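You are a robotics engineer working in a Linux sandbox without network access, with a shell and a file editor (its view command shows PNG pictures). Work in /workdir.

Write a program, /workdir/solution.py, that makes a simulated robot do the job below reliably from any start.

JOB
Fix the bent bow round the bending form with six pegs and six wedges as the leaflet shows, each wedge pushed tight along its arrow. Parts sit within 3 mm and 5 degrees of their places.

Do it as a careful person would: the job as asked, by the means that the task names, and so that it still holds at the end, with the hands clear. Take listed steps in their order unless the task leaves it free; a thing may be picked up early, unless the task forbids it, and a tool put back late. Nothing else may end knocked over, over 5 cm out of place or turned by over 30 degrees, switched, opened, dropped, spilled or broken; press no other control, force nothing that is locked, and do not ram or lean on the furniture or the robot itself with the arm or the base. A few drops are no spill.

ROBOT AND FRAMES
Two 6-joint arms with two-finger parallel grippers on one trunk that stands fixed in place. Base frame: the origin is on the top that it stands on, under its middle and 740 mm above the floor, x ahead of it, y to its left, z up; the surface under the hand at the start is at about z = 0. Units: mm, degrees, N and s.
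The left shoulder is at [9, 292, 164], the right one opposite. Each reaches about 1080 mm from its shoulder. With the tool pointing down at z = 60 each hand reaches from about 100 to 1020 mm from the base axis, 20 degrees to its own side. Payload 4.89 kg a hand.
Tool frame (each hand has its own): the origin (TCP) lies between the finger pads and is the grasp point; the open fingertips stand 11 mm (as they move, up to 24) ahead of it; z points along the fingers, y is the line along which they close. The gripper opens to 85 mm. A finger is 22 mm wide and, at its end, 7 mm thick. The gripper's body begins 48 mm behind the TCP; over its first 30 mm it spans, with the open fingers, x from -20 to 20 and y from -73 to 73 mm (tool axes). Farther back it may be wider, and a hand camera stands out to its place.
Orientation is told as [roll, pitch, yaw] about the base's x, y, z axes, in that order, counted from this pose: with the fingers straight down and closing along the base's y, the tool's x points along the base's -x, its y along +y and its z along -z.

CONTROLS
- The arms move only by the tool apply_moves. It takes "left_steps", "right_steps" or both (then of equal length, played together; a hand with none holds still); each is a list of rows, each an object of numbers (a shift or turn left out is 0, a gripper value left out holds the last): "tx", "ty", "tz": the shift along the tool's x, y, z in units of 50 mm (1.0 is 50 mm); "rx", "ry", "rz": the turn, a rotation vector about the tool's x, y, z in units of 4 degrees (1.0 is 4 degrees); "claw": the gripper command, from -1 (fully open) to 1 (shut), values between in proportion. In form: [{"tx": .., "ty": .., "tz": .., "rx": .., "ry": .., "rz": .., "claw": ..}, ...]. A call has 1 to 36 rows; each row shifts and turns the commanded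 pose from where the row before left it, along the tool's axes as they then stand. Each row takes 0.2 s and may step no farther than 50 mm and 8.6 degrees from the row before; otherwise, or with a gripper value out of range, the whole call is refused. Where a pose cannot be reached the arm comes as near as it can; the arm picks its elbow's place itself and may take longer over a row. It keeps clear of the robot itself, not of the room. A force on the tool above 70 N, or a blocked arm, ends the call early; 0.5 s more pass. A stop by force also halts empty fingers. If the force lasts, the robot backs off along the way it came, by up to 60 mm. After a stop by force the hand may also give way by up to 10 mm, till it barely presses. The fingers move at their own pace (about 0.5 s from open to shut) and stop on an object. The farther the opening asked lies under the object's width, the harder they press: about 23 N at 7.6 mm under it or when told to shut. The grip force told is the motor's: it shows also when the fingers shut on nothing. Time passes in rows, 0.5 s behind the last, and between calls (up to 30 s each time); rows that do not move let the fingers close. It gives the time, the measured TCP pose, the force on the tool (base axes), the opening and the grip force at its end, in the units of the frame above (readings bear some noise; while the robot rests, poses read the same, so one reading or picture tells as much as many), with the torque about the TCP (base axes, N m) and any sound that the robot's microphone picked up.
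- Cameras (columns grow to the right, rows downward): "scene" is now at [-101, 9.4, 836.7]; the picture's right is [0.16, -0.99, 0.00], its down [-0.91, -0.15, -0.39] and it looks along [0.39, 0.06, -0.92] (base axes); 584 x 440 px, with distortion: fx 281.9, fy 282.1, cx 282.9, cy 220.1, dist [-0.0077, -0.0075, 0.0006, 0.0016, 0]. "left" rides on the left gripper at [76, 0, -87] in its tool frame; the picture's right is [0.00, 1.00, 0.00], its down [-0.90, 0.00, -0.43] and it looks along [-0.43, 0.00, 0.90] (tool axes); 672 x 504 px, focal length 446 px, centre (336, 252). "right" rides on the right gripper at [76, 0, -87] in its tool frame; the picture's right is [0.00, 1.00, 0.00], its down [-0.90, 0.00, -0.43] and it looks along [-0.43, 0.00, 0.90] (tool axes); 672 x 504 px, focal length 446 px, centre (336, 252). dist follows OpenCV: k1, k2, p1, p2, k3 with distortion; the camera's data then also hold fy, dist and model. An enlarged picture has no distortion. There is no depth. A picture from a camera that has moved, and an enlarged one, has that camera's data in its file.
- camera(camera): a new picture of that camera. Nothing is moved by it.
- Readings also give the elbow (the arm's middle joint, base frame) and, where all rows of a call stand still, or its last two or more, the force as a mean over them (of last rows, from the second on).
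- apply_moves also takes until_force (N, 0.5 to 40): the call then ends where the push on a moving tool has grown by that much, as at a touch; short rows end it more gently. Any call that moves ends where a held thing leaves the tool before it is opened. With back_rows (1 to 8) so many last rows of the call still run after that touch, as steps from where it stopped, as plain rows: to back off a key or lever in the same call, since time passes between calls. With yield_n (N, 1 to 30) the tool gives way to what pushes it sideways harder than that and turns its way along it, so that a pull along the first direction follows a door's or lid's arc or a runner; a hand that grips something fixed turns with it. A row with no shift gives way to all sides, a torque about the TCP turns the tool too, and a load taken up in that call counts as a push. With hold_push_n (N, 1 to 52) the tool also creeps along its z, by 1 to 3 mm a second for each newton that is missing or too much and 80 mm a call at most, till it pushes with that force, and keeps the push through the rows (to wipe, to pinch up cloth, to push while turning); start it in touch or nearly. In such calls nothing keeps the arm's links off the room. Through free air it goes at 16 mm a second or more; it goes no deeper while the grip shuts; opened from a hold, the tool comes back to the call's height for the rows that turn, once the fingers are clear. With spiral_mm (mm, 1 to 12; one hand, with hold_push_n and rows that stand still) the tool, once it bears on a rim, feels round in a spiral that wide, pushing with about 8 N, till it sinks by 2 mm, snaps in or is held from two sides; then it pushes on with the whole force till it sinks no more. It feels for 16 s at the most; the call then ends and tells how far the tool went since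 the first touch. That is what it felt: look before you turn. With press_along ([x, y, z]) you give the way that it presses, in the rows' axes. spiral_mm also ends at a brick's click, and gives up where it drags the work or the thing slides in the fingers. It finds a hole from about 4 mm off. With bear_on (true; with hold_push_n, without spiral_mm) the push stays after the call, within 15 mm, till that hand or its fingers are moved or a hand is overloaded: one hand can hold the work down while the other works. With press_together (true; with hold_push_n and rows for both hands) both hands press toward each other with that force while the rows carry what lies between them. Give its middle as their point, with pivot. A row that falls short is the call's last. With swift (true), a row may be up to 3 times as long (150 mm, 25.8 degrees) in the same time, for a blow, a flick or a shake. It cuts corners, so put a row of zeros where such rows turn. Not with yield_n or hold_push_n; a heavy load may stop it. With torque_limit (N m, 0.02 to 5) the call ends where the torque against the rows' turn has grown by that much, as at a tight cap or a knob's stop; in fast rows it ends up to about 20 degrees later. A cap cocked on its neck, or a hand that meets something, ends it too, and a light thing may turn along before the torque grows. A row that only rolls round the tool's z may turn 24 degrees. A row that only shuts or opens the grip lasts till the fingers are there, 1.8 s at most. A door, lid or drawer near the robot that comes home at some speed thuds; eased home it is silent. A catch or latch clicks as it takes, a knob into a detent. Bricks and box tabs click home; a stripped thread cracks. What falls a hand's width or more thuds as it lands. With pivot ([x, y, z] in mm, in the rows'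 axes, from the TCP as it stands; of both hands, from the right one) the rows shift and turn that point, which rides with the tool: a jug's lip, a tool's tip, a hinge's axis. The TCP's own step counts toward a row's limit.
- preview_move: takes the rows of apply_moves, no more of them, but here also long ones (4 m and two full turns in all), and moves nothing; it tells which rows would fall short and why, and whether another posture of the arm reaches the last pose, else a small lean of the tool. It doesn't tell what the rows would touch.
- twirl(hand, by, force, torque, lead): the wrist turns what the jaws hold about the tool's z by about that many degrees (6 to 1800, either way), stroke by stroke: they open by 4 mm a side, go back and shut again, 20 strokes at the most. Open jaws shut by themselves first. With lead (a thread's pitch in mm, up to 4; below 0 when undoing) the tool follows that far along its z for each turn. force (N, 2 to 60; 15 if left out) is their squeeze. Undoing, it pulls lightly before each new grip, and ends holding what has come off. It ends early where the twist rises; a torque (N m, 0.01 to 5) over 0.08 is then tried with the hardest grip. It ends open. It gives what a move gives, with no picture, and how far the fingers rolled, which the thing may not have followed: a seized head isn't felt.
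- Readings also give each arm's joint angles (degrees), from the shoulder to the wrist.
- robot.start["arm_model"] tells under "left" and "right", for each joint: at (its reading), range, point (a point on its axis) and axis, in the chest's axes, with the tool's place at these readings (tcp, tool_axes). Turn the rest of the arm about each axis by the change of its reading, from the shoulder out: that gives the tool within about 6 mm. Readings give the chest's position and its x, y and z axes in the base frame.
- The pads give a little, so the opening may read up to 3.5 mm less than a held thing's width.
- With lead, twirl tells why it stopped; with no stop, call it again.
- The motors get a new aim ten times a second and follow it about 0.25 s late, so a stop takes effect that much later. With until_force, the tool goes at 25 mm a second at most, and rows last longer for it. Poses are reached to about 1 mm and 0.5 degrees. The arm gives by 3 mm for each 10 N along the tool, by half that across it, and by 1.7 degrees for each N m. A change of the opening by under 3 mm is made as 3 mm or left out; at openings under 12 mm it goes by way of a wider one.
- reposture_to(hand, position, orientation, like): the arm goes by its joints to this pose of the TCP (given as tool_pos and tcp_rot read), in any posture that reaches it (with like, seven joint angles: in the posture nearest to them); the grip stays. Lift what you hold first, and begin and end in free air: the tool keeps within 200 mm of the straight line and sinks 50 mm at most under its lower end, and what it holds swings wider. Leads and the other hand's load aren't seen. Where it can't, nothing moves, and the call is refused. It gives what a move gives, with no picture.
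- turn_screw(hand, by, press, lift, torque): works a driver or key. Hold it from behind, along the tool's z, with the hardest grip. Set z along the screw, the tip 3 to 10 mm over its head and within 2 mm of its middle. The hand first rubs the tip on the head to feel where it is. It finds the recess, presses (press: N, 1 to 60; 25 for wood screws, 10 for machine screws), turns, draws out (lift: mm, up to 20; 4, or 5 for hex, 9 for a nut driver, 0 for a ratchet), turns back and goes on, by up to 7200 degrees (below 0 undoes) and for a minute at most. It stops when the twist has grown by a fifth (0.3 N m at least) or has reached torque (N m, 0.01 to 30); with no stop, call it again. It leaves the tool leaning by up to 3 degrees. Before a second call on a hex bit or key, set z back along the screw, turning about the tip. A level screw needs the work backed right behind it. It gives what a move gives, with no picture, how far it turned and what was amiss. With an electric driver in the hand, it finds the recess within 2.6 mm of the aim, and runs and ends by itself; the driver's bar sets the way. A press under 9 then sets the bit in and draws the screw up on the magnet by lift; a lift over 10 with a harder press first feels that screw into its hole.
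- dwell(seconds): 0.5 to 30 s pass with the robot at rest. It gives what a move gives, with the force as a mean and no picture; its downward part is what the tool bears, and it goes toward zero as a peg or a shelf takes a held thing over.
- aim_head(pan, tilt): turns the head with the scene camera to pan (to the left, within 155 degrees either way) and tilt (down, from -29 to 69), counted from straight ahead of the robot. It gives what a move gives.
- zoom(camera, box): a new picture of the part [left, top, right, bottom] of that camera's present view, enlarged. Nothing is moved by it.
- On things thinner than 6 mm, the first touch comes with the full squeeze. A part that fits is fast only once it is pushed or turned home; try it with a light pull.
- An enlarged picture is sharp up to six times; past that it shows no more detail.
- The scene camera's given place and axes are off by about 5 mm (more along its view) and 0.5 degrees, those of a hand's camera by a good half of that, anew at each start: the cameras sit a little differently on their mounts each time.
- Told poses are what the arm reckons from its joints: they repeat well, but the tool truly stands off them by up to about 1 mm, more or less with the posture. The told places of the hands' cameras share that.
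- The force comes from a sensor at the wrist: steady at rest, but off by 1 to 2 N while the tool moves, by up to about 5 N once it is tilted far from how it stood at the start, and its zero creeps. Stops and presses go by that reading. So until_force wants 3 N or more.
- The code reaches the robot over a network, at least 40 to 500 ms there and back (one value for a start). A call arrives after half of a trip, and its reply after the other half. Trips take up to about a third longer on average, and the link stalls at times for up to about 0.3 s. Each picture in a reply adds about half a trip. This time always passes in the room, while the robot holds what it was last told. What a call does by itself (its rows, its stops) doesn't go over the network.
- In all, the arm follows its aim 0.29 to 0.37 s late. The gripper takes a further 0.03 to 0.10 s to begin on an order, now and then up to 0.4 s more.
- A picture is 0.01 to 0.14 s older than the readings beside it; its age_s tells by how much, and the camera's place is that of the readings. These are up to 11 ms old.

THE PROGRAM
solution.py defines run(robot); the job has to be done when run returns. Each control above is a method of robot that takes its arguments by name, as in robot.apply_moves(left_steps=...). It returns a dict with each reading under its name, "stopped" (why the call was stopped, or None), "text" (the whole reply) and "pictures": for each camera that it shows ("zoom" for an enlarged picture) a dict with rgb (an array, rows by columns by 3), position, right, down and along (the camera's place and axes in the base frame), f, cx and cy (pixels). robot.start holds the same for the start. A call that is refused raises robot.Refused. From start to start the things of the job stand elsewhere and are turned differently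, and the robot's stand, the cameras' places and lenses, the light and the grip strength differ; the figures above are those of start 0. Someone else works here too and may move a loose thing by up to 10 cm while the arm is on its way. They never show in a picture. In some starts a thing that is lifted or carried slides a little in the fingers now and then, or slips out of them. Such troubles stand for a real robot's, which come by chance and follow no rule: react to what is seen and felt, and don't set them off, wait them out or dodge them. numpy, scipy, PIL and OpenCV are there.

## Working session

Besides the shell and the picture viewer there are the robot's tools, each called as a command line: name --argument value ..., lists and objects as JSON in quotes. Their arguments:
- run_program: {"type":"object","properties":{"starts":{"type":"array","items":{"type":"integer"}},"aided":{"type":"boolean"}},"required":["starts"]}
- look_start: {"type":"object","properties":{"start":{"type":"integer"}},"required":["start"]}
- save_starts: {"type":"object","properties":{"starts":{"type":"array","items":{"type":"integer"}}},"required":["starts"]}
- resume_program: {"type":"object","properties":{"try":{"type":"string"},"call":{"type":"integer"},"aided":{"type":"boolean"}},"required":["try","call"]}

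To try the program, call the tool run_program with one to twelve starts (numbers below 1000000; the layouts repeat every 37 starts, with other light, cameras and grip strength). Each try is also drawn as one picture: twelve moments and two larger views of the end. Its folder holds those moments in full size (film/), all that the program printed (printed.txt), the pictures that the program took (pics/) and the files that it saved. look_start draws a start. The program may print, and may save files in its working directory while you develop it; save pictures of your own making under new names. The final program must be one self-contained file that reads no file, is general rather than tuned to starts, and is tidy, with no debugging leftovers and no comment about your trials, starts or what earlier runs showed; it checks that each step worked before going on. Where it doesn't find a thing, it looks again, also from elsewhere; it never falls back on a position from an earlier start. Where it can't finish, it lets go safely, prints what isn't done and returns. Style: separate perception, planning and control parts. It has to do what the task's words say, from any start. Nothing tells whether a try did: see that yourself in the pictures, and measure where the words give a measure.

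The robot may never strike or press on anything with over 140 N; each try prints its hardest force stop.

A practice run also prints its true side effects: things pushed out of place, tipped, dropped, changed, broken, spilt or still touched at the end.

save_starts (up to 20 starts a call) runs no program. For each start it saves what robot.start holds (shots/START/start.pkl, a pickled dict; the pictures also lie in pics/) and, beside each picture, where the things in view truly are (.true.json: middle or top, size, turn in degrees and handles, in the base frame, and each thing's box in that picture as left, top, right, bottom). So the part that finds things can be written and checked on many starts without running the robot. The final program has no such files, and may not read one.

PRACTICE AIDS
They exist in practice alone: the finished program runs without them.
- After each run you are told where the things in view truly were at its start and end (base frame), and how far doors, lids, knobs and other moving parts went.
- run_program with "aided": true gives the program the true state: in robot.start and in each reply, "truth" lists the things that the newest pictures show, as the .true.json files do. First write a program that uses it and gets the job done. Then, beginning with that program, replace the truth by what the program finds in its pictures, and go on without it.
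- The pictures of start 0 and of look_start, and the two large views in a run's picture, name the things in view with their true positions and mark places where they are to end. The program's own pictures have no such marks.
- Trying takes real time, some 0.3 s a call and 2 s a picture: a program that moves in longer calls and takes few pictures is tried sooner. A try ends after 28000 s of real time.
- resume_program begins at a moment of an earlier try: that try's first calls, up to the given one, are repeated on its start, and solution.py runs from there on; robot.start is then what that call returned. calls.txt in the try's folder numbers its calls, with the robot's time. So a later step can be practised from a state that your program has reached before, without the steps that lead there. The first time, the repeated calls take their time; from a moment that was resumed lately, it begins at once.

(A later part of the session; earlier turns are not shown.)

```bash
cd /workdir && cat src/50_job.py
```

```text
# =============================================================================
# The job
# =============================================================================

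ATTEMPTS = 8
HEAD_AIMS = [(0, 65), (15, 60), (-15, 60)]
TIGHT_ADVANCE, TIGHT_FORCE = 28.0, 5.0  # the play of bow and peg is used up by either
SEATED_ADVANCE, SEATED_SWING = (DRAWN_ADVANCE + 0.2, DRAWN_ADVANCE + 2.8), 3.5


class Mover:
    """Gets the hands about the bench."""

    def __init__(self, robot):
        self.link = Link(robot)
        self.head = Head(self.link)
        self.hands = [Hand(self.link, name) for name in ("left", "right")]
        self.hands[0].partner, self.hands[1].partner = self.hands[::-1]
        self.busy = self.hands[0]
        self.bench = None

    def surroundings(self, hand):
        """The things that a hand has to keep off, the robot aside."""
        if self.bench is None:
            return [Solid(shift(), oblong((350, -2000), (2000, 2000)), 0, 290)]
        load, tool = hand.partner.load, hand.partner.pose
        return (self.bench.room() + self.bench.things()
                + (load.shape.solids(tool @ load.pose) if load else []))

    def travel(self, hand, goal, opening=None, onward=()):
        """Go by a clear route. The poses `onward` have to be in reach from there."""
        body = hand_points(max(hand.opening, opening or 0), hand.load)
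        routes = roundabout_routes(hand.arm, hand.pose, goal, body,
                                   hand.rest_of_robot() + self.surroundings(hand), hand.last_start)
        beyond = [hand.arm.coordinates(pose) for pose in onward]
        for stops in itertools.islice(routes, 4 if onward else 12):
            if hand.reaches(track_through(stops + beyond, 30, 12)):
                hand.last_start = hand.pose
                hand.follow(stops, 30 if hand.load else 45, opening)
                return
        raise NoWay(f"the {hand.name} hand finds no clear way")

    def rest(self, hand):
        if difference(hand.pose, rest_pose(hand.arm))[0] > 10:
            self.travel(hand, rest_pose(hand.arm))

    def make_way_for(self, hand):
        """Send the other hand to its rest; this one is now at work."""
        self.rest(hand.partner)
        self.busy = hand

    def rise(self, hand, height):
        """Straight up, or else back along the fingers, till their tips are so high."""
        tool = hand.pose
        lack = height - carry(tool, (0, 0, FINGERTIP))[2]
        if lack > 1:
            for goal in (shift(z=lack) @ tool, tool @ shift(z=lack / tool[2, 2])):
                with contextlib.suppress(NoWay):
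                    hand.move(goal)
                    return


class Finder(Mover):
    """Looks for the things on the bench."""

    def __init__(self, robot):
        super().__init__(robot)
        self.just_seen = []  # the parts that the last look from above has shown
        self.refuted = []  # parts that were not there for a closer look or for the fingers

    def get_ready(self):
        """Find the furniture and the parts, and calibrate the three cameras."""
        for hand in self.hands:
            self.rise(hand, 315)
        for hand in self.hands:
            self.rest(hand)
        self.bench = self.find_bench()
        self.survey(BLOCK, BOW, WEDGE)
        for hand in self.hands[::-1]:
            self.calibrate_hand(hand)
        self.rest(self.busy)
        self.bench.set_board(self.busy.board)
        close = self.head.look(place_of(self.bench.board), 190)
        self.head.mount, _ = calibrate([close], self.bench.board, board_known=True)
        self.bench.forget(*self.bench.all_of(WEDGE))
        self.take_stock([self.head.look()], LEAFLET)
        self.survey(BLOCK, BOW, WEDGE)

    def find_bench(self):
        """The board, the table and the leaflet; the head turns till it sees them."""
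        for aim in [None] + HEAD_AIMS:
            if aim:
                self.head.aim(*aim)
            whole = self.head.look()
            self.head.colour = table_colour([whole])
            board = find_board(whole, (400, 0), 300, np.arange(-30, 31, 2))
            if board is not None:
                bench = Bench(board, find_table(whole.balance(self.head.colour), board))
                bench.loose = find_parts([whole], bench, LEAFLET)
                if bench.loose:
                    return bench
        raise Trouble("the board with its leaflet was not found")

    def calibrate_hand(self, hand):
        """Look at the board from several sides, to learn where it and the camera are."""
        self.make_way_for(hand)
        views = []
        for yaw, height in ((90, 200), (30, 270), (-30, 170), (-90, 230), (-170, 200)):
            yaw *= hand.arm.side
            x, y, _ = place_of(self.bench.board) - circle(yaw) * (0.15 * height + 20)
            with contextlib.suppress(NoWay):
                self.travel(hand, hand_down(x, y, height, yaw), opening=0)
                views.append(hand.look())
        if len(views) < 3:
            raise Trouble(f"the {hand.name} hand cannot get over the board")
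        hand.mount, hand.board = calibrate(views, self.bench.board)
        hand.colour = table_colour(views)

    def take_stock(self, views, shape):
        """Enter the parts of a shape that the views show, and return them."""
        found = [part for part in find_parts(views, self.bench, shape)
                 if sum(part.is_like(other) for other in self.refuted) < 2]
        for part in found:
            if shape is BLOCK:
                pegs = pegs_in(views, self.bench, part)
                self.bench.forget(*filter(in_block, self.bench.loose))
                self.bench.loose += pegs
            self.bench.note(part)
        return found

    def survey(self, *shapes):
        """Look the table over with the scene camera."""
        low, high = self.bench.table
        small = [shape for shape in shapes if shape in (PEG, WEDGE)]
        large = [shape for shape in shapes if shape not in small]
        if large:
            whole = self.head.look()
            for shape in large:
                for part in find_parts([whole], self.bench, shape, doubt=0.15):
                    self.take_stock([self.head.look(part.centre, 260)], shape)
        if small:
            half = (high - low) / (4, 6)
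            for cell in lattice((1, 3), (1, 3, 5), [0]):
                centre = carry(self.bench.board, np.r_[low + half * cell[:2], 0])
                view = self.head.look(centre, half.max() + 35)
                for part in joined(find_parts([view], self.bench, shape) for shape in small):
                    if (np.abs(part.centre - centre)[:2] < half + 10).all():  # else it may be cut
                        self.bench.note(part)

    def look_over(self, point):
        """Up to three views from above, taken well apart, of what lies round a place."""
        points = point * (1, 1, 0) + np.vstack(
            [circle(np.arange(0, 360, 30)) * radius for radius in (10, 50, 110)])
        choices = [(share + 0.15 * (hand is self.busy), hand, pose) for hand in self.hands
                   for pose, share in overlooks(hand.arm, points, robot_beside(hand.partner.arm),
                                                self.surroundings(hand))]
        views = []
        for merit, hand, pose in sorted(choices, key=lambda choice: -choice[0]):
            if not views or (len(views) < 3 and hand is self.busy and merit > 0.5 and all(
                    apart(view.pose, pose @ HAND_CAMERA) > 100 for view in views)):
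                with contextlib.suppress(NoWay):
                    self.make_way_for(hand)
                    self.travel(hand, pose, opening=0)
                    views.append(hand.look())
        return views

    def look_for(self, shape, point):
        """Look from above for a kind of part round a place. Tells whether any is there."""
        views, bench = self.look_over(point), self.bench
        if not views:
            return False
        bench.forget(*(part for part in bench.all_of(shape) if not in_block(part)
                       and share_shown(views, part, bench.things(part)) > 0.8))
        blocks = self.take_stock(views, BLOCK) if shape is PEG else []
        self.just_seen = self.take_stock(views, shape) + [
            part for part in bench.loose if blocks and in_block(part)]
        return bool(self.just_seen)

    def search(self, shape):
        """Look everywhere: with the scene camera, then from above, spot by spot."""
        for hand in self.hands:
            self.rest(hand)
        self.refuted.clear()
        self.survey(BLOCK, shape)
        arms = joined(hand.arm.as_obstacles(hand.pose) for hand in self.hands)
        spots = search_spots(self.head.whole, self.bench, arms)
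        for spot in [part.centre for part in self.bench.all_of(shape)] + spots:
            if self.look_for(shape, spot):
                return
        raise Trouble(f"no {shape.name} was found")


class Handler(Finder):
    """Picks parts up and puts them down."""

    def __init__(self, robot):
        super().__init__(robot)
        self.spent = []  # the moves that have been tried in the present step

    def approach(self, shape, goals):
        """Bring a hand over the part that is best to take. Returns the move."""
        planner = Planner(self.bench, [hand.arm for hand in self.hands], self.spent)
        for move in itertools.islice(planner.moves(shape, goals, self.busy.arm), 40):
            hand = self.hands[move.arm is self.hands[1].arm]
            self.make_way_for(hand)
            lifted, hover = way_out(move.take)
            try:
                self.travel(hand, hover, move.grip.opening, (lifted, shift(z=-6) @ move.take))
                return move
            except NoWay:
                self.spent.append(move)
        self.spent.clear()
        self.bench.forget(*self.bench.all_of(shape))
        raise Trouble(f"no {shape.name} can be reached")

    def look_again(self, part):
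        """Find out what has become of a part that is not where it was."""
        self.bench.forget(part)
        self.refuted.append(part)
        holders = self.bench.all_of(BLOCK) if in_block(part) else []
        self.look_for(part.shape, (holders + [part])[0].centre)

    def confirm(self, move):
        """Look at a part from over it. Returns the move as corrected, if it still holds."""
        hand, bench, old = self.busy, self.bench, move.part
        views, others = [hand.look()], bench.things(but=old)
        if old in self.just_seen and share_shown(views, old) < 0.3:
            return move
        part, sure = refit(views, old, others, 4.0, least_seen=0.1)
        if old.shape is not BOW and not in_block(old) and tilt_of(old.spot) < 1:
            part, sure = max((part, sure), identify(views, old.shape, place_of(old.spot), others),
                             key=lambda pair: pair[1])
        enough = 0.5 if in_block(old) else SEARCHES[old.shape].sure - 0.1
        if sure < enough or bench.is_fitted(part):
            if old in self.just_seen:
                self.spent.append(move)
            self.look_again(old)
            return None
        bench.forget(old)
        bench.note(part)
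        take = part.pose @ inverse(old.pose) @ move.take
        if part.posture is not old.posture or max(difference(take, move.take)) > 12:
            return None
        gaps = clearance(hand.arm, way_in(hand.arm, take), hand_points(move.grip.opening),
                         bench.room()[1:] + bench.things(but=part))
        return move._replace(part=part, take=take) if gaps.min() > 0 else None

    def pick(self, move):
        """Take a part and lift it. Tells whether the fingers have it."""
        hand = self.busy
        try:
            hand.move(way_out(move.take)[0], move.take, pace=5, touch=6)
        except NoWay:
            self.spent.append(move)
            return False
        if difference(hand.pose, move.take)[0] < 3.5:
            hand.set_opening(0)
        if abs(hand.opening - move.grip.width) > 4.5:
            hand.set_opening(move.grip.opening)
            hand.move(*way_out(hand.pose), pace=12)
            self.spent.append(move)
            self.look_again(move.part)
            return False
        hand.load, hand.taken = Load(move.part.shape, inverse(hand.pose) @ move.part.pose), move
        self.bench.forget(move.part)
        hand.move(*way_out(hand.pose), pace=12)
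        return True

    def check_load(self, hand, view, tool):
        """Measure how the load lies in the hand, which is at `tool` for this view."""
        held, support = refit_load(view, tool, *hand.load, self.bench.things())
        if support > 0.5:
            hand.load = Load(hand.load.shape, held)

    def lower(self, hand, target):
        """Bring the load down on a pose till it bears on what is under it."""
        give = target @ inverse(hand.load.pose)
        hand.move_exactly(shift(z=26) @ give, pace=12)
        hand.move(shift(z=-6) @ give, pace=4, touch=6)

    def park(self, hand, target):
        """Put the load down where it can be taken anew."""
        self.travel(hand, way_out(target @ inverse(hand.load.pose))[1])
        shape = hand.load.shape
        if shape is not BOW:
            self.check_load(hand, hand.look(), hand.pose)
        self.lower(hand, target)
        hand.release(hand.taken.grip.opening)
        self.bench.note(leaning(shape, target))
        hand.move(*way_out(hand.pose), pace=12)

    def fetch(self, shape, goals):
        """Get a part into a hand, held so that it can go to its place. Returns the move."""
        for _ in range(14):
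            if not self.bench.all_of(shape):
                self.search(shape)
            if shape is BOW and not self.look_for(BOW, self.bench.all_of(BOW)[0].centre):
                self.bench.forget(*self.bench.all_of(BOW))
                continue
            move = self.confirm(self.approach(shape, goals))
            if move is not None and self.pick(move):
                if not move.parked:
                    return move
                self.park(self.busy, move.target)
                self.spent.append(move)
        raise Trouble(f"no {shape.name} could be taken")

    def let_go(self):
        """Lift the hand at work clear, and put what it holds back where it came from."""
        hand = self.busy
        self.make_way_for(hand)
        self.rise(hand, 100)
        if hand.load:
            self.spent.append(hand.taken)
            try:
                self.park(hand, hand.taken.part.pose)
            except NoWay:
                hand.move(shift(z=FINGERTIP - hand.pose[2, 3]) @ hand.pose, pace=5, touch=6)
                hand.release(hand.taken.grip.opening)
                self.rise(hand, 100)

    def recover(self, trouble):
        """Get the hands free and clear, and find what has fallen."""
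        self.let_go()
        if isinstance(trouble, Lost):
            for point in (trouble.place, place_of(self.bench.board)):
                self.look_for(trouble.shape, point)


class Job(Handler):
    """The leaflet's steps."""

    def on_board(self, hand, pose):
        """A pose on the bench, as one arm's own reckoning has it."""
        return hand.board @ inverse(self.bench.board) @ pose

    # ---- the bow

    def lay_bow(self):
        """Put the bow down before the form, push it home and see that it sits."""
        move = self.fetch(BOW, bow_goals(self.bench.board))
        hand, helper = self.busy, self.busy.partner
        target = self.on_board(hand, move.target)
        self.travel(hand, shift(z=55) @ target @ inverse(hand.load.pose))
        self.watch_bow(helper, hand)
        if not any(self.lower_bow(hand, helper, target) for _ in range(3)):
            raise Trouble("the bow does not go round the form")
        hand.release(24)
        self.bench.note(resting(BOW_FLAT, move.target))
        self.rise(hand, 90)
        laid = inverse(hand.board) @ target
        for _ in range(3):
            self.push_bow(hand, laid)
            laid, support = read_bow(helper.look(), helper.board, self.bench.fixture)
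            if support > 0.6 and max(difference(laid, BOW_SEAT)) < 1.6:
                self.bench.forget(*self.bench.all_of(BOW))
                self.bench.fitted[BOW] = resting(BOW_FLAT, self.bench.board @ BOW_SEAT)
                return
        raise Lost(BOW, place_of(self.bench.board), "does not sit round the form")

    def watch_bow(self, helper, hand):
        """Bring the free hand's camera over the form, well clear of the hand at work."""
        robot = helper.rest_of_robot() + hand.arm.as_obstacles(shift(z=-55) @ hand.pose)
        sights = carry(helper.board, np.vstack([HOLES, SCREWS, carry(BOW_SEAT, BOW.sparse[::12])]))
        for pose, _ in overlooks(helper.arm, sights, robot, self.surroundings(helper), 45)[:8]:
            with contextlib.suppress(NoWay):
                return self.travel(helper, pose, opening=0)
        raise NoWay("the free hand cannot watch the bow")

    def lower_bow(self, hand, helper, target):
        """Lower the bow as the other hand watches. Tells whether it lies flat on the board."""
        def measure():
            view = helper.look()
            self.check_load(hand, view,
                            board_in_view(view, helper.board) @ inverse(hand.board) @ hand.pose)

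        measure()
        self.lower(hand, target)
        measure()
        if max(difference(hand.pose @ hand.load.pose, target)) < 4:
            return True
        hand.move(shift(z=55) @ hand.pose, pace=12)
        return False

    def push_bow(self, hand, laid):
        """Push the crown home with the shut fingers."""
        yaw = 90 * np.sign(yaw_of(inverse(hand.board) @ hand.pose @ FINGERS_DOWN))

        def pusher(gap, height):
            return hand.board @ hand_down(BOW_OUTER + 7 + gap, 0, height + FINGERTIP, yaw)

        hand.move(pusher(laid[0, 3] + 6, 90), opening=0)
        if hand.move(pusher(laid[0, 3] + 6, 44), pace=5, touch=6):
            raise Lost(BOW, place_of(self.bench.board), "does not lie where it was put")
        hand.move(pusher(-6, 44), pace=3, touch=15)
        hand.move(pusher(15, 44), pusher(15, 110))

    # ---- the pegs

    def set_peg(self, station):
        """Put a peg into a station's hole and feel that it stands at full depth."""
        move = self.fetch(PEG, peg_goals(self.bench.board, station))
        hand = self.busy
        target = self.on_board(hand, move.target)
        if not any(self.insert_peg(hand, station, target.copy()) for _ in range(4)):
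            raise Trouble("the peg does not go into its hole")
        hand.release(26)
        seat = self.bench.board @ station.peg
        proud = self.press_peg(hand, station)
        if proud > 2.5:
            self.bench.note(resting(PEG_UPRIGHT, shift(z=proud) @ seat))
            raise Trouble("the peg does not stand at full depth")
        if proud < -2.5:
            raise Lost(PEG, place_of(seat), "is not in its hole")
        self.bench.fitted[PEG, station] = resting(PEG_UPRIGHT, seat)

    def insert_peg(self, hand, station, target):
        """Tells whether the peg in the hand has gone well into its hole."""
        self.travel(hand, shift(z=75) @ target @ inverse(hand.load.pose))
        view = hand.look()
        self.check_load(hand, view, hand.pose)
        hole = find_hole(view, carry(hand.board, station.hole - (0, 0, 1)), 4)
        if hole is not None:
            target[:2, 3] = hole[:2]
        give = target @ inverse(hand.load.pose)
        hand.move_exactly(shift(z=HOLE_DEPTH + 4) @ give, pace=12)
        hand.move(give, pace=3, touch=8)
        for options in ({}, {"spiral_mm": 4}):
            if hand.pose[2, 3] > give[2, 3] + 3:
                hand.press(15, **options)
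        if hand.pose[2, 3] < give[2, 3] + 8:
            return True
        hand.move(shift(z=50) @ hand.pose, pace=8)
        return False

    def press_peg(self, hand, station):
        """Push on a peg's head. Returns how far it is felt to stand above full depth."""
        head = carry(hand.board @ station.peg, (0, 0, PEG.height / 2 + FINGERTIP))
        home = hand_down(*head, yaw_of(hand.pose @ FINGERS_DOWN))
        self.rise(hand, 95)
        hand.move(shift(z=22) @ home, opening=0)
        hand.move(shift(z=-6) @ home, pace=3, touch=10)
        proud = hand.pose[2, 3] - home[2, 3]
        self.rise(hand, 100)
        return proud

    # ---- the wedges

    def drive_wedge(self, station):
        """Bring a wedge to a station if none is there, and see that it ends tight."""
        state = self.wedge_state(station) or self.place_wedge(station)
        for _ in range(5):
            board, state = self.sight_wedge(station, state)
            askew = abs(state.swing - station.drawn.swing) > SEATED_SWING
            if state.advance > SEATED_ADVANCE[1] - 0.4 * askew:
                self.ease_wedge(self.busy, board, station, state)
            elif state.advance < SEATED_ADVANCE[0] or askew:
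                state = self.push_wedge(self.busy, board, station, state)
            else:
                self.bench.forget(*self.wedges_at(station))
                self.bench.fitted[WEDGE, station] = resting(
                    WEDGE_UPRIGHT, self.bench.board @ station.wedge_at(*state))
                return
        raise Trouble("the wedge does not come tight in its place")

    def wedges_at(self, station):
        """The loose wedges that lie so that a push takes them home at a station."""
        return [part for part in self.bench.all_of(WEDGE) if part.posture is WEDGE_UPRIGHT
                and can_push(station, station.state_of(inverse(self.bench.board) @ part.pose))]

    def wedge_state(self, station):
        """The state of the wedge that is known to lie at a station, or None."""
        if (WEDGE, station) in self.bench.fitted:
            self.bench.note(self.bench.fitted.pop((WEDGE, station)))
        return next((station.state_of(inverse(self.bench.board) @ part.pose)
                     for part in self.wedges_at(station)), None)

    def place_wedge(self, station):
        """Put a wedge down with its tip between a peg and the bow. Returns its state."""
        move = self.fetch(WEDGE, wedge_goals(self.bench.board, station))
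        hand, state = self.busy, wedge_path(station)[0]
        self.travel(hand, shift(z=60) @ self.on_board(hand, move.target) @ inverse(hand.load.pose))
        view = hand.look()
        board = board_at_arrow(view, hand.board, station, self.bench.things())
        self.check_load(hand, view, hand.pose)
        self.lower(hand, board @ station.wedge_at(*state))
        hand.release(23)
        self.bench.note(resting(WEDGE_UPRIGHT, move.target))
        self.rise(hand, 83)
        return state

    def sight_wedge(self, station, state):
        """Look at a station's wedge from over it. Returns the board's pose and its state."""
        for hand in (self.busy, self.busy.partner):
            self.make_way_for(hand)
            behind = hand.board @ behind_wedge(station, on_path(station, state.advance))
            with contextlib.suppress(NoWay):
                self.travel(hand, shift(z=48) @ behind @ shift(x=-10), opening=0, onward=[behind])
                return self.measure_wedge(hand, station, state)
        raise NoWay("no hand gets behind the wedge")

    def measure_wedge(self, hand, station, expected):
        """The board's pose and the wedge's state, as the hand sees them from where it is."""
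        self.bench.forget(*self.wedges_at(station))
        view, others = hand.look(robot_hides=False), self.bench.things()
        board = board_at_arrow(view, hand.board, station, others)
        state, support = read_wedge(view, board, station, expected, others)
        pose = self.bench.board @ station.wedge_at(*state)
        if support < 0.6 or not can_push(station, state):
            raise Lost(WEDGE, place_of(pose), "is not at its peg")
        self.bench.note(resting(WEDGE_UPRIGHT, pose))
        return board, state

    def push_wedge(self, hand, board, station, state):
        """Push a wedge along its arrow till it is tight. Returns its state."""
        start, *track = [board @ pose for pose in pushing_track(station, state)]
        hand.move(shift(z=33) @ start)
        if hand.move(start, pace=5, touch=6):
            raise Lost(WEDGE, place_of(start), "leaves no room for the fingers")
        unloaded = hand.force
        hand.move(*track, pace=3, touch=12)
        way, across = (board @ station.frame)[:3, :2].T
        state = on_path(station, max(state.advance, wedge_path(station)[-1].advance))
        for _ in range(10):
            _, state = self.measure_wedge(hand, station, state)
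            lack, askew = TIGHT_ADVANCE - state.advance, state.swing - station.drawn.swing
            if (lack < 0.25 and abs(askew) < 3) or (unloaded - hand.force) @ way > TIGHT_FORCE:
                break
            forward = max(lack - 1.2, np.clip(lack, 0, 0.8))
            inward = np.clip(askew / 4, -1.5, 1.5)
            nudge = way * forward + across * station.side * inward
            hand.move(shift(*nudge) @ hand.pose, pace=1.5)
            state = state._replace(advance=state.advance + forward)
        hand.move(hand.pose @ shift(x=-4), shift(z=48) @ hand.pose @ shift(x=-4), pace=12)
        return state

    def ease_wedge(self, hand, board, station, state):
        """Press on a wedge that has gone too far, and draw it back a little."""
        on_top = board @ on_wedge(station, state)
        hand.move(shift(z=30) @ on_top)
        hand.move(shift(z=-4) @ on_top, pace=3, touch=5)
        hand.press(12, slide=TIGHT_ADVANCE - state.advance - 0.5)
        self.rise(hand, 83)

    def check_wedges(self, stations):
        """Look the wedges over again: driving one can shift the others."""
        for station in stations:
            self.drive_wedge(station)

    # ---- all of it

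    def steps(self):
        """The steps in their order, each as its name, its method and the arguments."""
        steps = [("find the parts", self.get_ready), ("lay the bow", self.lay_bow)]
        steps += [(f"set the {each.name} peg", self.set_peg, each) for each in STATIONS]
        left, right = STATIONS[:3], STATIONS[3:]
        for side, checked, words in ((left, left, "the left"), (right, STATIONS, "all")):
            steps += [(f"drive the {each.name} wedge", self.drive_wedge, each) for each in side]
            steps += [(f"check {words} wedges", self.check_wedges, checked)]
        return steps

    def attempt(self, name, step, *arguments):
        """Try a step till it has worked. Tells whether it has."""
        trouble = None
        for _ in range(ATTEMPTS):
            try:
                if trouble:
                    self.recover(trouble)
                step(*arguments)
            except Exception as new:  # whatever it is, the hands have to end free and clear
                print(f"{name}: {new}")
                trouble = new
            else:
                print(f"done: {name}")
                self.spent.clear()
                return True
        return False

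    def withdraw(self):
        """Leave both hands empty and off to the sides."""
        for _ in range(3):
            try:
                self.let_go()
                return self.rest(self.busy)
            except Exception as trouble:
                print(f"withdraw: {trouble}")


def run(robot):
    job = Job(robot)
    steps = job.steps()
    while steps and job.attempt(*steps[0]):
        steps.pop(0)
    job.withdraw()
    for name, *_ in steps:
        print(f"NOT DONE: {name}")
```

```bash
cd /workdir && cat src/30_planning.py
```

```text
# =============================================================================
# Planning: the arms' reach, clear routes and choices of grip
# =============================================================================

TRUNK = [Rod((0, 0, 0), (-65, 0, 330), 27), Rod((-65, 0, 330), (-110, 0, 900), 27),
         Solid(shift(), circle(np.arange(0, 360, 30)) * 58, 0, 40),
         Solid(shift(), oblong((-130, -35), (35, 35)), 0, 90),
         Solid(shift(), oblong((-130, -34), (77, 34)), 88, 106)]
MOST_TWIST = 172.0


class Arm:
    """One arm's geometry. All of its methods take tool poses, one or a stack."""

    def __init__(self, model, chest):
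        base, shoulder, _, elbow, wrist, bend, flange = np.array(model["point"]) + chest
        across, along = np.array(model["axis"])[[1, 6]]
        self.base, self.side = base, np.sign(base[1])
        self.shoulder_offset = abs((shoulder - base) @ across)
        self.wrist_offset = abs((bend - base) @ across)
        self.upper_arm = np.linalg.norm(np.cross(elbow - shoulder, across))
        self.forearm = np.linalg.norm(np.cross(wrist - elbow, across))
        self.wrist_link = np.linalg.norm(np.cross(flange - bend, along))
        self.hand = abs((model["tcp"] + chest - bend) @ along)

    def posture(self, tools):
        """Whether poses are in reach, the hand's turn, and where the joints are."""
        centre = tools[..., :3, 3] - self.hand * tools[..., :3, 2]
        out = centre - self.base
        radius = np.hypot(out[..., 0], out[..., 1])
        heading = np.degrees(np.arctan2(out[..., 1], out[..., 0])
                             + self.side * np.arcsin(np.minimum(1, self.wrist_offset / radius)))
        ahead, left = circle(heading), circle(heading + 90)
        link = unit(np.cross(tools[..., :3, 2], left))
        twist = np.degrees(np.arctan2(-(link * tools[..., :3, 1]).sum(-1),
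                                      -(link * tools[..., :3, 0]).sum(-1)))
        bend = centre - self.wrist_link * link
        forward, up = ((bend - self.base) * ahead).sum(-1), bend[..., 2] - self.base[2]
        span = np.hypot(forward, up)
        rise = np.arctan2(up, forward) + np.arccos(np.clip(
            (self.upper_arm ** 2 + span ** 2 - self.forearm ** 2) / (2 * self.upper_arm * span),
            -1, 1))
        upper = self.upper_arm * (np.cos(rise)[..., None] * ahead
                                  + np.sin(rise)[..., None] * (0, 0, 1))
        inward = -self.side * left
        shoulder = self.base + self.shoulder_offset * inward
        reached = ((radius > self.wrist_offset + 25) & (np.abs(twist) < MOST_TWIST)
                   & (span > 148) & (span < self.upper_arm + self.forearm - 15))
        return reached, heading + twist, (shoulder, shoulder + upper, self.base + upper,
                                          bend - self.wrist_offset * inward, bend, centre)

    def links(self, tools):
        """The arm as rods, from its base out."""
        joints = self.posture(tools)[2]
        base = np.broadcast_to(self.base, joints[0].shape)
        chain = (base * (1, 1, 0), base, *joints, tools[..., :3, 3] - 100 * tools[..., :3, 2])
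        return [Rod(*ends, radius) for *ends, radius
                in zip(chain, chain[1:], (76, 70, 60, 62, 48, 46, 46, 44))]

    def as_obstacles(self, tool):
        return self.links(tool) + [Solid(tool, oblong((-57, -73), (100, 73)), -125, FINGERTIP)]

    def coordinates(self, tool):
        """A pose as place, lean and yaw, the yaw counted on the way the wrist turns."""
        axis = np.cross((0, 0, -1.0), tool[:3, 2])
        lean = unit(axis) * np.degrees(np.arctan2(np.linalg.norm(axis), -tool[2, 2]))
        yaw = yaw_of(inverse(turn(*lean)) @ tool @ FINGERS_DOWN)
        wound = self.posture(tool)[1]
        return np.r_[place_of(tool), lean[:2], wound + wrap(yaw - wound)]


def track_through(stops, pace, turn_pace):
    """The poses on straight lines between stops, which are given as coordinates."""
    rows = []
    for a, b in zip(stops, stops[1:]):
        turning = np.linalg.norm((b - a)[3:5]) + abs(b[5] - a[5])
        count = np.ceil(max(np.linalg.norm((b - a)[:3]) / pace, turning / turn_pace, 1))
        rows.extend(np.linspace(a, b, int(count) + 1)[1:])
    rows, track = np.array(rows), np.tile(np.eye(4), (len(rows), 1, 1))
    lean = Rotation.from_rotvec(rows[:, [3, 4, 5]] * (1, 1, 0), degrees=True)
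    yaw = Rotation.from_rotvec(rows[:, [3, 4, 5]] * (0, 0, 1), degrees=True)
    track[:, :3, :3], track[:, :3, 3] = (lean * yaw).as_matrix(), rows[:, :3]
    return track @ FINGERS_DOWN


def hand_points(opening, load=None):
    """Points on the hand, and on a part that it holds, in the tool frame."""
    clouds = [] if load is None else [carry(load.pose, load.shape.sparse)]
    for low, high in gripper_boxes(opening) + CAMERA_BOXES:
        spacing = 8 if low[2] > -20 else 22
        points = lattice(*(np.linspace(a, b, int(np.ceil((b - a) / spacing)) + 1)
                           for a, b in zip(low, high)))
        clouds.append(points[(np.isclose(points, low) | np.isclose(points, high)).sum(1) >= 2])
    return np.vstack(clouds)


def clearance(arm, tools, body, obstacles):
    """For each pose, how far the hand and arm stay from the obstacles and each other."""
    links = arm.links(tools)
    points = body @ tools[:, :3, :3].transpose(0, 2, 1) + tools[:, None, :3, 3]
    shares = np.linspace(0, 1, 5)[:, None, None]
    beads = np.concatenate([rod.start + shares * (rod.end - rod.start) for rod in links[2:]])
    points = np.concatenate([beads.transpose(1, 0, 2), points], axis=1)
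    radii = np.r_[np.repeat([rod.radius for rod in links[2:]], len(shares)), np.zeros(len(body))]
    beyond_forearm = slice(3 * len(shares), None)
    gaps = np.full(points.shape[:2], np.inf)
    for rod in links[:3]:
        gaps[:, beyond_forearm] = np.minimum(gaps[:, beyond_forearm],
                                             rod.distance(points[:, beyond_forearm]))
    for obstacle in obstacles:
        low = points[..., 2] - radii < obstacle.top + 30
        gaps[low] = np.minimum(gaps[low], obstacle.distance(points[low]) - obstacle.margin)
    return np.where(arm.posture(tools)[0], (gaps - radii).min(1), -np.inf)


def detours(arm, start, goal):
    """Lists of stops that lead from one pose to another, the likeliest first.

    They go straight, or up and over, or up and on an arc round the arm's base.
    """
    a, b = arm.coordinates(start), arm.coordinates(goal)
    yield [a, b]
    first, last = (np.degrees(np.arctan2(*(end[:3] - arm.base)[1::-1])) for end in (a, b))
    headings = np.linspace(first, last, 2 + int(abs(last - first) // 25))
    for z in np.arange(min(a[2], b[2]), max(420, a[2] + 1, b[2] + 1), 45):
        over_a, over_b = (np.r_[end[:2], max(z, end[2]), end[3:]] for end in (a, b))
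        yield [a, over_a, over_b, b]
        for radius in (400, 320, 500, 600):
            arc = np.linspace(a, b, len(headings))
            arc[:, :3] = arm.base * (1, 1, 0) + radius * circle(headings) + (0, 0, z)
            yield [a, over_a, *arc, over_b, b]


def clear_routes(arm, start, goal, body, obstacles):
    """Routes that keep well off the obstacles, or as far off as their ends do."""
    ends = np.array([start, goal])
    at_ends = np.nan_to_num(clearance(arm, ends, body, obstacles), neginf=0.0)
    tight = []
    for stops in detours(arm, start, goal):
        track = track_through(stops, 16, 6)
        if np.abs(np.diff(arm.posture(track)[1])).max(initial=0) > 90:
            continue
        away = np.linalg.norm(track[:, None, :3, 3] - ends[:, :3, 3], axis=2)
        allowed = (at_ends - 1 + 0.2 * np.maximum(away - 60, 0)).min(1)
        gaps = clearance(arm, track, body, obstacles)
        if (gaps >= np.minimum(allowed, 14)).all():
            yield stops
        elif (gaps >= np.minimum(allowed, 4)).all():
            tight.append(stops)
    yield from tight


def roundabout_routes(arm, start, goal, body, obstacles, last_start):
    """Clear routes, and then those by way of where the hand came from or of open space."""
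    yield from clear_routes(arm, start, goal, body, obstacles)
    hubs = np.array([last_start] + [hand_down(*(arm.base + 380 * circle(heading))[:2], 330, heading)
                                    for heading in (-45 * arm.side, 45 * arm.side)])
    for hub in hubs[clearance(arm, hubs, body, obstacles) > 4]:
        for there in itertools.islice(clear_routes(arm, start, hub, body, obstacles), 1):
            for onward in itertools.islice(clear_routes(arm, hub, goal, body, obstacles), 1):
                yield there + onward[1:]


def way_out(tool):
    """The poses by which a hand leaves a grip: up between the jaws, then back along them."""
    closing = tool[:3, 1]
    lifted = shift(*30 * unit((0, 0, 1) - closing * closing[2])) @ tool
    return [lifted, lifted @ shift(z=-55)]


def way_in(arm, tool):
    """The way out of a grip, backward, as a track."""
    stops = [arm.coordinates(pose) for pose in way_out(tool)[::-1] + [tool]]
    return np.concatenate([[way_out(tool)[-1]], track_through(stops, 15, 6)])


def rest_pose(arm):
    """Where a hand waits: off to its own side."""
    x, y, _ = arm.base + 380 * circle(arm.side * 140)
    return hand_down(x, y, 340, arm.side * 120)


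def robot_beside(resting_arm):
    """What stands in the way of the other arm."""
    return TRUNK + resting_arm.as_obstacles(rest_pose(resting_arm))


def share_in_view(arm, tool, points, robot):
    """How many of the points the camera of a shut hand would see."""
    camera = tool @ HAND_CAMERA
    x, y, depth = carry(inverse(camera), points).T
    seen = (np.abs(x) < 0.7 * depth) & (np.abs(y) < 0.52 * depth)
    for solid in gripper_solids(tool, 0) + arm.links(tool) + robot:
        seen &= ~solid.blocks(place_of(camera), points, 1.0)
    return seen.mean()


def overlooks(arm, points, robot, others, room=15):
    """Poses for looking down on some points, with the share of them in view; the best first."""
    centre = points.mean(0)
    facing = np.degrees(np.arctan2(*(centre - arm.base)[1::-1]))
    poses = np.array([hand_down(*(centre - circle(facing + yaw) * back * z)[:2], z, facing + yaw)
                      for yaw in (0, 30, -30, 60, -60, 90, -90, 135, -135, 180)
                      for z in (235, 290) for back in (0.2, 0.5, 0.8)])
    poses = poses[clearance(arm, poses, hand_points(0), robot + others) > room]
    return sorted(((pose, share_in_view(arm, pose, points, robot)) for pose in poses),
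                  key=lambda pair: -round(pair[1], 1))


# ---- choosing a grip

Load = namedtuple("Load", "shape pose")
Load.__doc__ = "A part in the hand, with its pose in the tool frame."
Move = namedtuple("Move", "arm part grip take target parked")
Move.__doc__ = """Taking a part with the tool at `take` and bringing it to the pose `target`.
That is its place on the board, unless it is only `parked` there."""


class Planner:
    """Chooses which part to take, with which arm and by which grip.

    The grips and parking places of the moves in `spent` are not offered again.
    """

    def __init__(self, bench, arms, spent):
        self.bench, self.arms, self.spent = bench, arms, spent

    def robot(self, arm):
        """The rest of the robot, while an arm is at work."""
        return robot_beside(self.arms[arm is self.arms[0]])

    def is_spent(self, move):
        return any(old.arm is move.arm and max(difference(old.take, move.take)) < 6
                   or old.parked and max(difference(old.target, move.target)) < 6
                   for old in self.spent)

    def takes(self, arm, part, part_grips, but=None, least=0.5):
        """The grips that are free, each with its tool pose and a cost."""
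        others = self.bench.room()[1:] + self.bench.things(but or part) + self.robot(arm)
        under = [other for other in others if other.top < part.spot[2, 3] + 1]
        beside = [other for other in others if other not in under]
        for grip, yaw in itertools.product(part_grips, part.posture.alike):
            tool = part.spot @ turn(z=yaw) @ grip.pose
            body = hand_points(grip.opening)
            if clearance(arm, tool[None], body, [self.bench.top] + under)[0] > 1:
                gap = clearance(arm, way_in(arm, tool), body, beside).min()
                if gap > least:
                    yield grip, tool, 12 * max(0, 10 - gap) + 2 * tilt_of(tool) + grip.width

    def can_give(self, move):
        """Whether the hand can bring the part of a move to its target."""
        load = Load(move.part.shape, inverse(move.take) @ move.part.pose)
        way = way_in(move.arm, move.target @ inverse(load.pose))
        robot = self.robot(move.arm)
        things, room = self.bench.things(move.part), self.bench.room() + robot
        beside_target = room + things if move.parked else room
        empty, laden = hand_points(move.grip.opening), hand_points(move.grip.width, load)
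        lifting = clearance(move.arm, way_in(move.arm, move.take), laden, robot)
        return (lifting.min() > min(1, lifting[-1] - 1)
                and clearance(move.arm, way, empty, beside_target).min() > 1
                and clearance(move.arm, way[:1], laden, room + things)[0] > 1
                and any(clear_routes(move.arm, way_out(move.take)[-1], way[0], laden,
                                     room + things)))

    def free_poses(self, part, posture):
        """Where a part could be put down: a wedge on the form, the rest on the table."""
        bench, yaws = self.bench, np.arange(0, 360, 30)
        if part.shape is WEDGE:
            yield from (bench.board @ level(0, 0, FORM_TOP, yaw) @ posture.rest for yaw in yaws)
            return
        spots = bench.spots(40).reshape(-1, 3)
        spots = spots[np.argsort(np.linalg.norm(spots - place_of(part.spot), axis=1))]
        others = bench.room()[1:] + bench.things(part) + joined(map(self.robot, self.arms))
        room, used = 25 if part.shape is BOW else 80, []
        for spot in spots[:400]:
            if all(np.linalg.norm(spot - other) > 100 for other in used):
                for pose in (level(*spot, yaw) @ posture.rest for yaw in yaws):
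                    points = carry(pose, part.shape.sparse)
                    if (bench.on_table(points, room).all()
                            and all(other.distance(points).min() > room for other in others)):
                        used.append(spot)
                        yield pose

    def parking(self, part, posture, final_grips):
        """Poses to put a part down in, from which it can be taken on with ease."""
        onward = joined(each for _, each in posture.turning) or final_grips[:2]
        usable = (pose for pose in self.free_poses(part, posture) if any(
            any(self.takes(arm, resting(posture, pose), onward, but=part, least=5))
            for arm in self.arms))
        return [pose @ turn(x=flip) for pose in itertools.islice(usable, 36) for flip in (0, 180)]

    def options(self, part, goals, parked, part_grips):
        """Moves by some grips, each with a cost; `parked` is the posture to park in, if any."""
        final_grips = [grip for grip, _ in goals]
        free = [(arm, *take) for arm in self.arms for take in self.takes(arm, part, part_grips)]
        targets = self.parking(part, parked, final_grips) if free and parked else []
        for arm, grip, take, cost in free:
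            cost += 0.3 * np.linalg.norm(place_of(part.spot) - arm.base)
            if not parked:
                rank = [each is grip for each in final_grips].index(True)
                targets, cost = goals[rank][1], cost + 25 * rank
            for target in targets:
                give = target @ inverse(part.pose) @ take
                if give[2, 2] < -0.4 and max(difference(target, part.pose)) > 10:
                    turning = abs(arm.posture(give)[1] - arm.posture(take)[1])
                    yield (cost + 0.1 * turning + 0.1 * apart(give, take),
                           Move(arm, part, grip, take, target, bool(parked)))

    def moves(self, shape, goals, busy_arm):
        """The moves that bring a part of this shape on toward its place, the best first.

        `goals` are pairs of a grip and the poses that it can bring the part to. What
        lies on the board comes first, then what needs no regrasp.
        """
        for on_board, rank in itertools.product((True, False), range(4)):
            options = joined(self.options(part, goals, *way) for part in self.bench.all_of(shape)
                             if self.bench.on_board(part.centre) == on_board
                             for way in ways_on(part.posture, goals)[rank:rank + 1])
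            options.sort(key=lambda option: option[0] + 40 * (option[1].arm is not busy_arm))
            for _, move in options:
                if not self.is_spent(move) and self.can_give(move):
                    yield move


def ways_on(posture, goals):
    """How a part can get on from a posture, the best way first: straight to its place,
    parked in a better posture, or parked as it lies where it is easier to take."""
    straight = [] if posture.turning else [grip for grip, _ in goals]
    return [(None, straight), *posture.turning, (posture, posture.shifting)]


def bow_goals(board):
    """The bow is laid down forward of its seat, leaving room for the inner finger."""
    return [(grip, [board @ shift(x=26 + abs(angle) / 5) @ BOW_SEAT])
            for angle in (0, 15, -15, 30, -30) for grip in bow_grips(angle)]


def peg_goals(board, station):
    """A peg is held from above and may go into its hole at any turn."""
    targets = [board @ station.peg @ turn(z=yaw) for yaw in range(0, 360, 30)]
    return [(grip, targets) for grip in PEG_UPRIGHT.shifting[:2]]


def wedge_path(station):
    """The states that a wedge goes through from where it is put down.

    It starts swung out, with room for a finger between it and the bow.
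    """
    if station.on_leg:
        states = (0, 2.0, 21), (8, 1.0, 10), (14, 0.8, 4), (20, 0.5, 0), (24, 0.3, 0)
    else:
        states = (1, 1.8, 18), (10, 0.7, 10), (16, 0.3, 5), (21, 0.2, 1), (24, 0.8, -2)
    return [WedgeState(*state) for state in states]


def on_path(station, advance):
    """The state on a wedge's path that has this advance."""
    advances, gaps, swings = np.transpose(wedge_path(station))
    return WedgeState(advance, np.interp(advance, advances, gaps),
                      np.interp(advance, advances, swings))


def can_push(station, state):
    """Whether a wedge lies so that a push takes it between its peg and the bow."""
    _, gap, swing = on_path(station, state.advance)
    return -8 < state.advance < 35 and abs(state.gap - gap) < 4 and abs(state.swing - swing) < 11


def wedge_goals(board, station):
    """A wedge is held by its thick end and put down at the start of its path."""
    target = board @ station.wedge_at(*wedge_path(station)[0])
    return [(wedge_grips(-29, station.side, [station.lean], low=7)[0], [target])]


def behind_wedge(station, state):
    """The shut hand at a wedge's thick end, in the board's frame."""
    outward = -station.side * (7 if station.on_leg else 5)
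    lean = np.interp(state.advance, (10, 21), (station.lean, 0))
    top_edge = station.wedge_at(*state) @ shift(-WEDGE_LENGTH / 2, outward, WEDGE.height / 2)
    return (top_edge @ turn(y=lean) @ shift(-FINGER_HALF_WIDTH, 0, FINGERTIP + 5 - WEDGE.height)
            @ turn(x=180))


def on_wedge(station, state):
    """The shut hand on top of a wedge's thick end, in the board's frame."""
    return (station.wedge_at(*state) @ shift(4 - WEDGE_LENGTH / 2, 0, WEDGE.height / 2 + FINGERTIP)
            @ turn(x=180))


def pushing_track(station, state):
    """The shut hand's poses that take a wedge from a state to the end of its path."""
    first = behind_wedge(station, on_path(station, state.advance))
    rear = carry(inverse(first) @ station.wedge_at(*state), WEDGE.sparse)[:, 0].min()
    onward = [each for each in wedge_path(station) if each.advance > state.advance + 2]
    return [first @ shift(x=rear - FINGER_HALF_WIDTH - room) for room in (4, 0)] + [
        behind_wedge(station, each) for each in onward]
```

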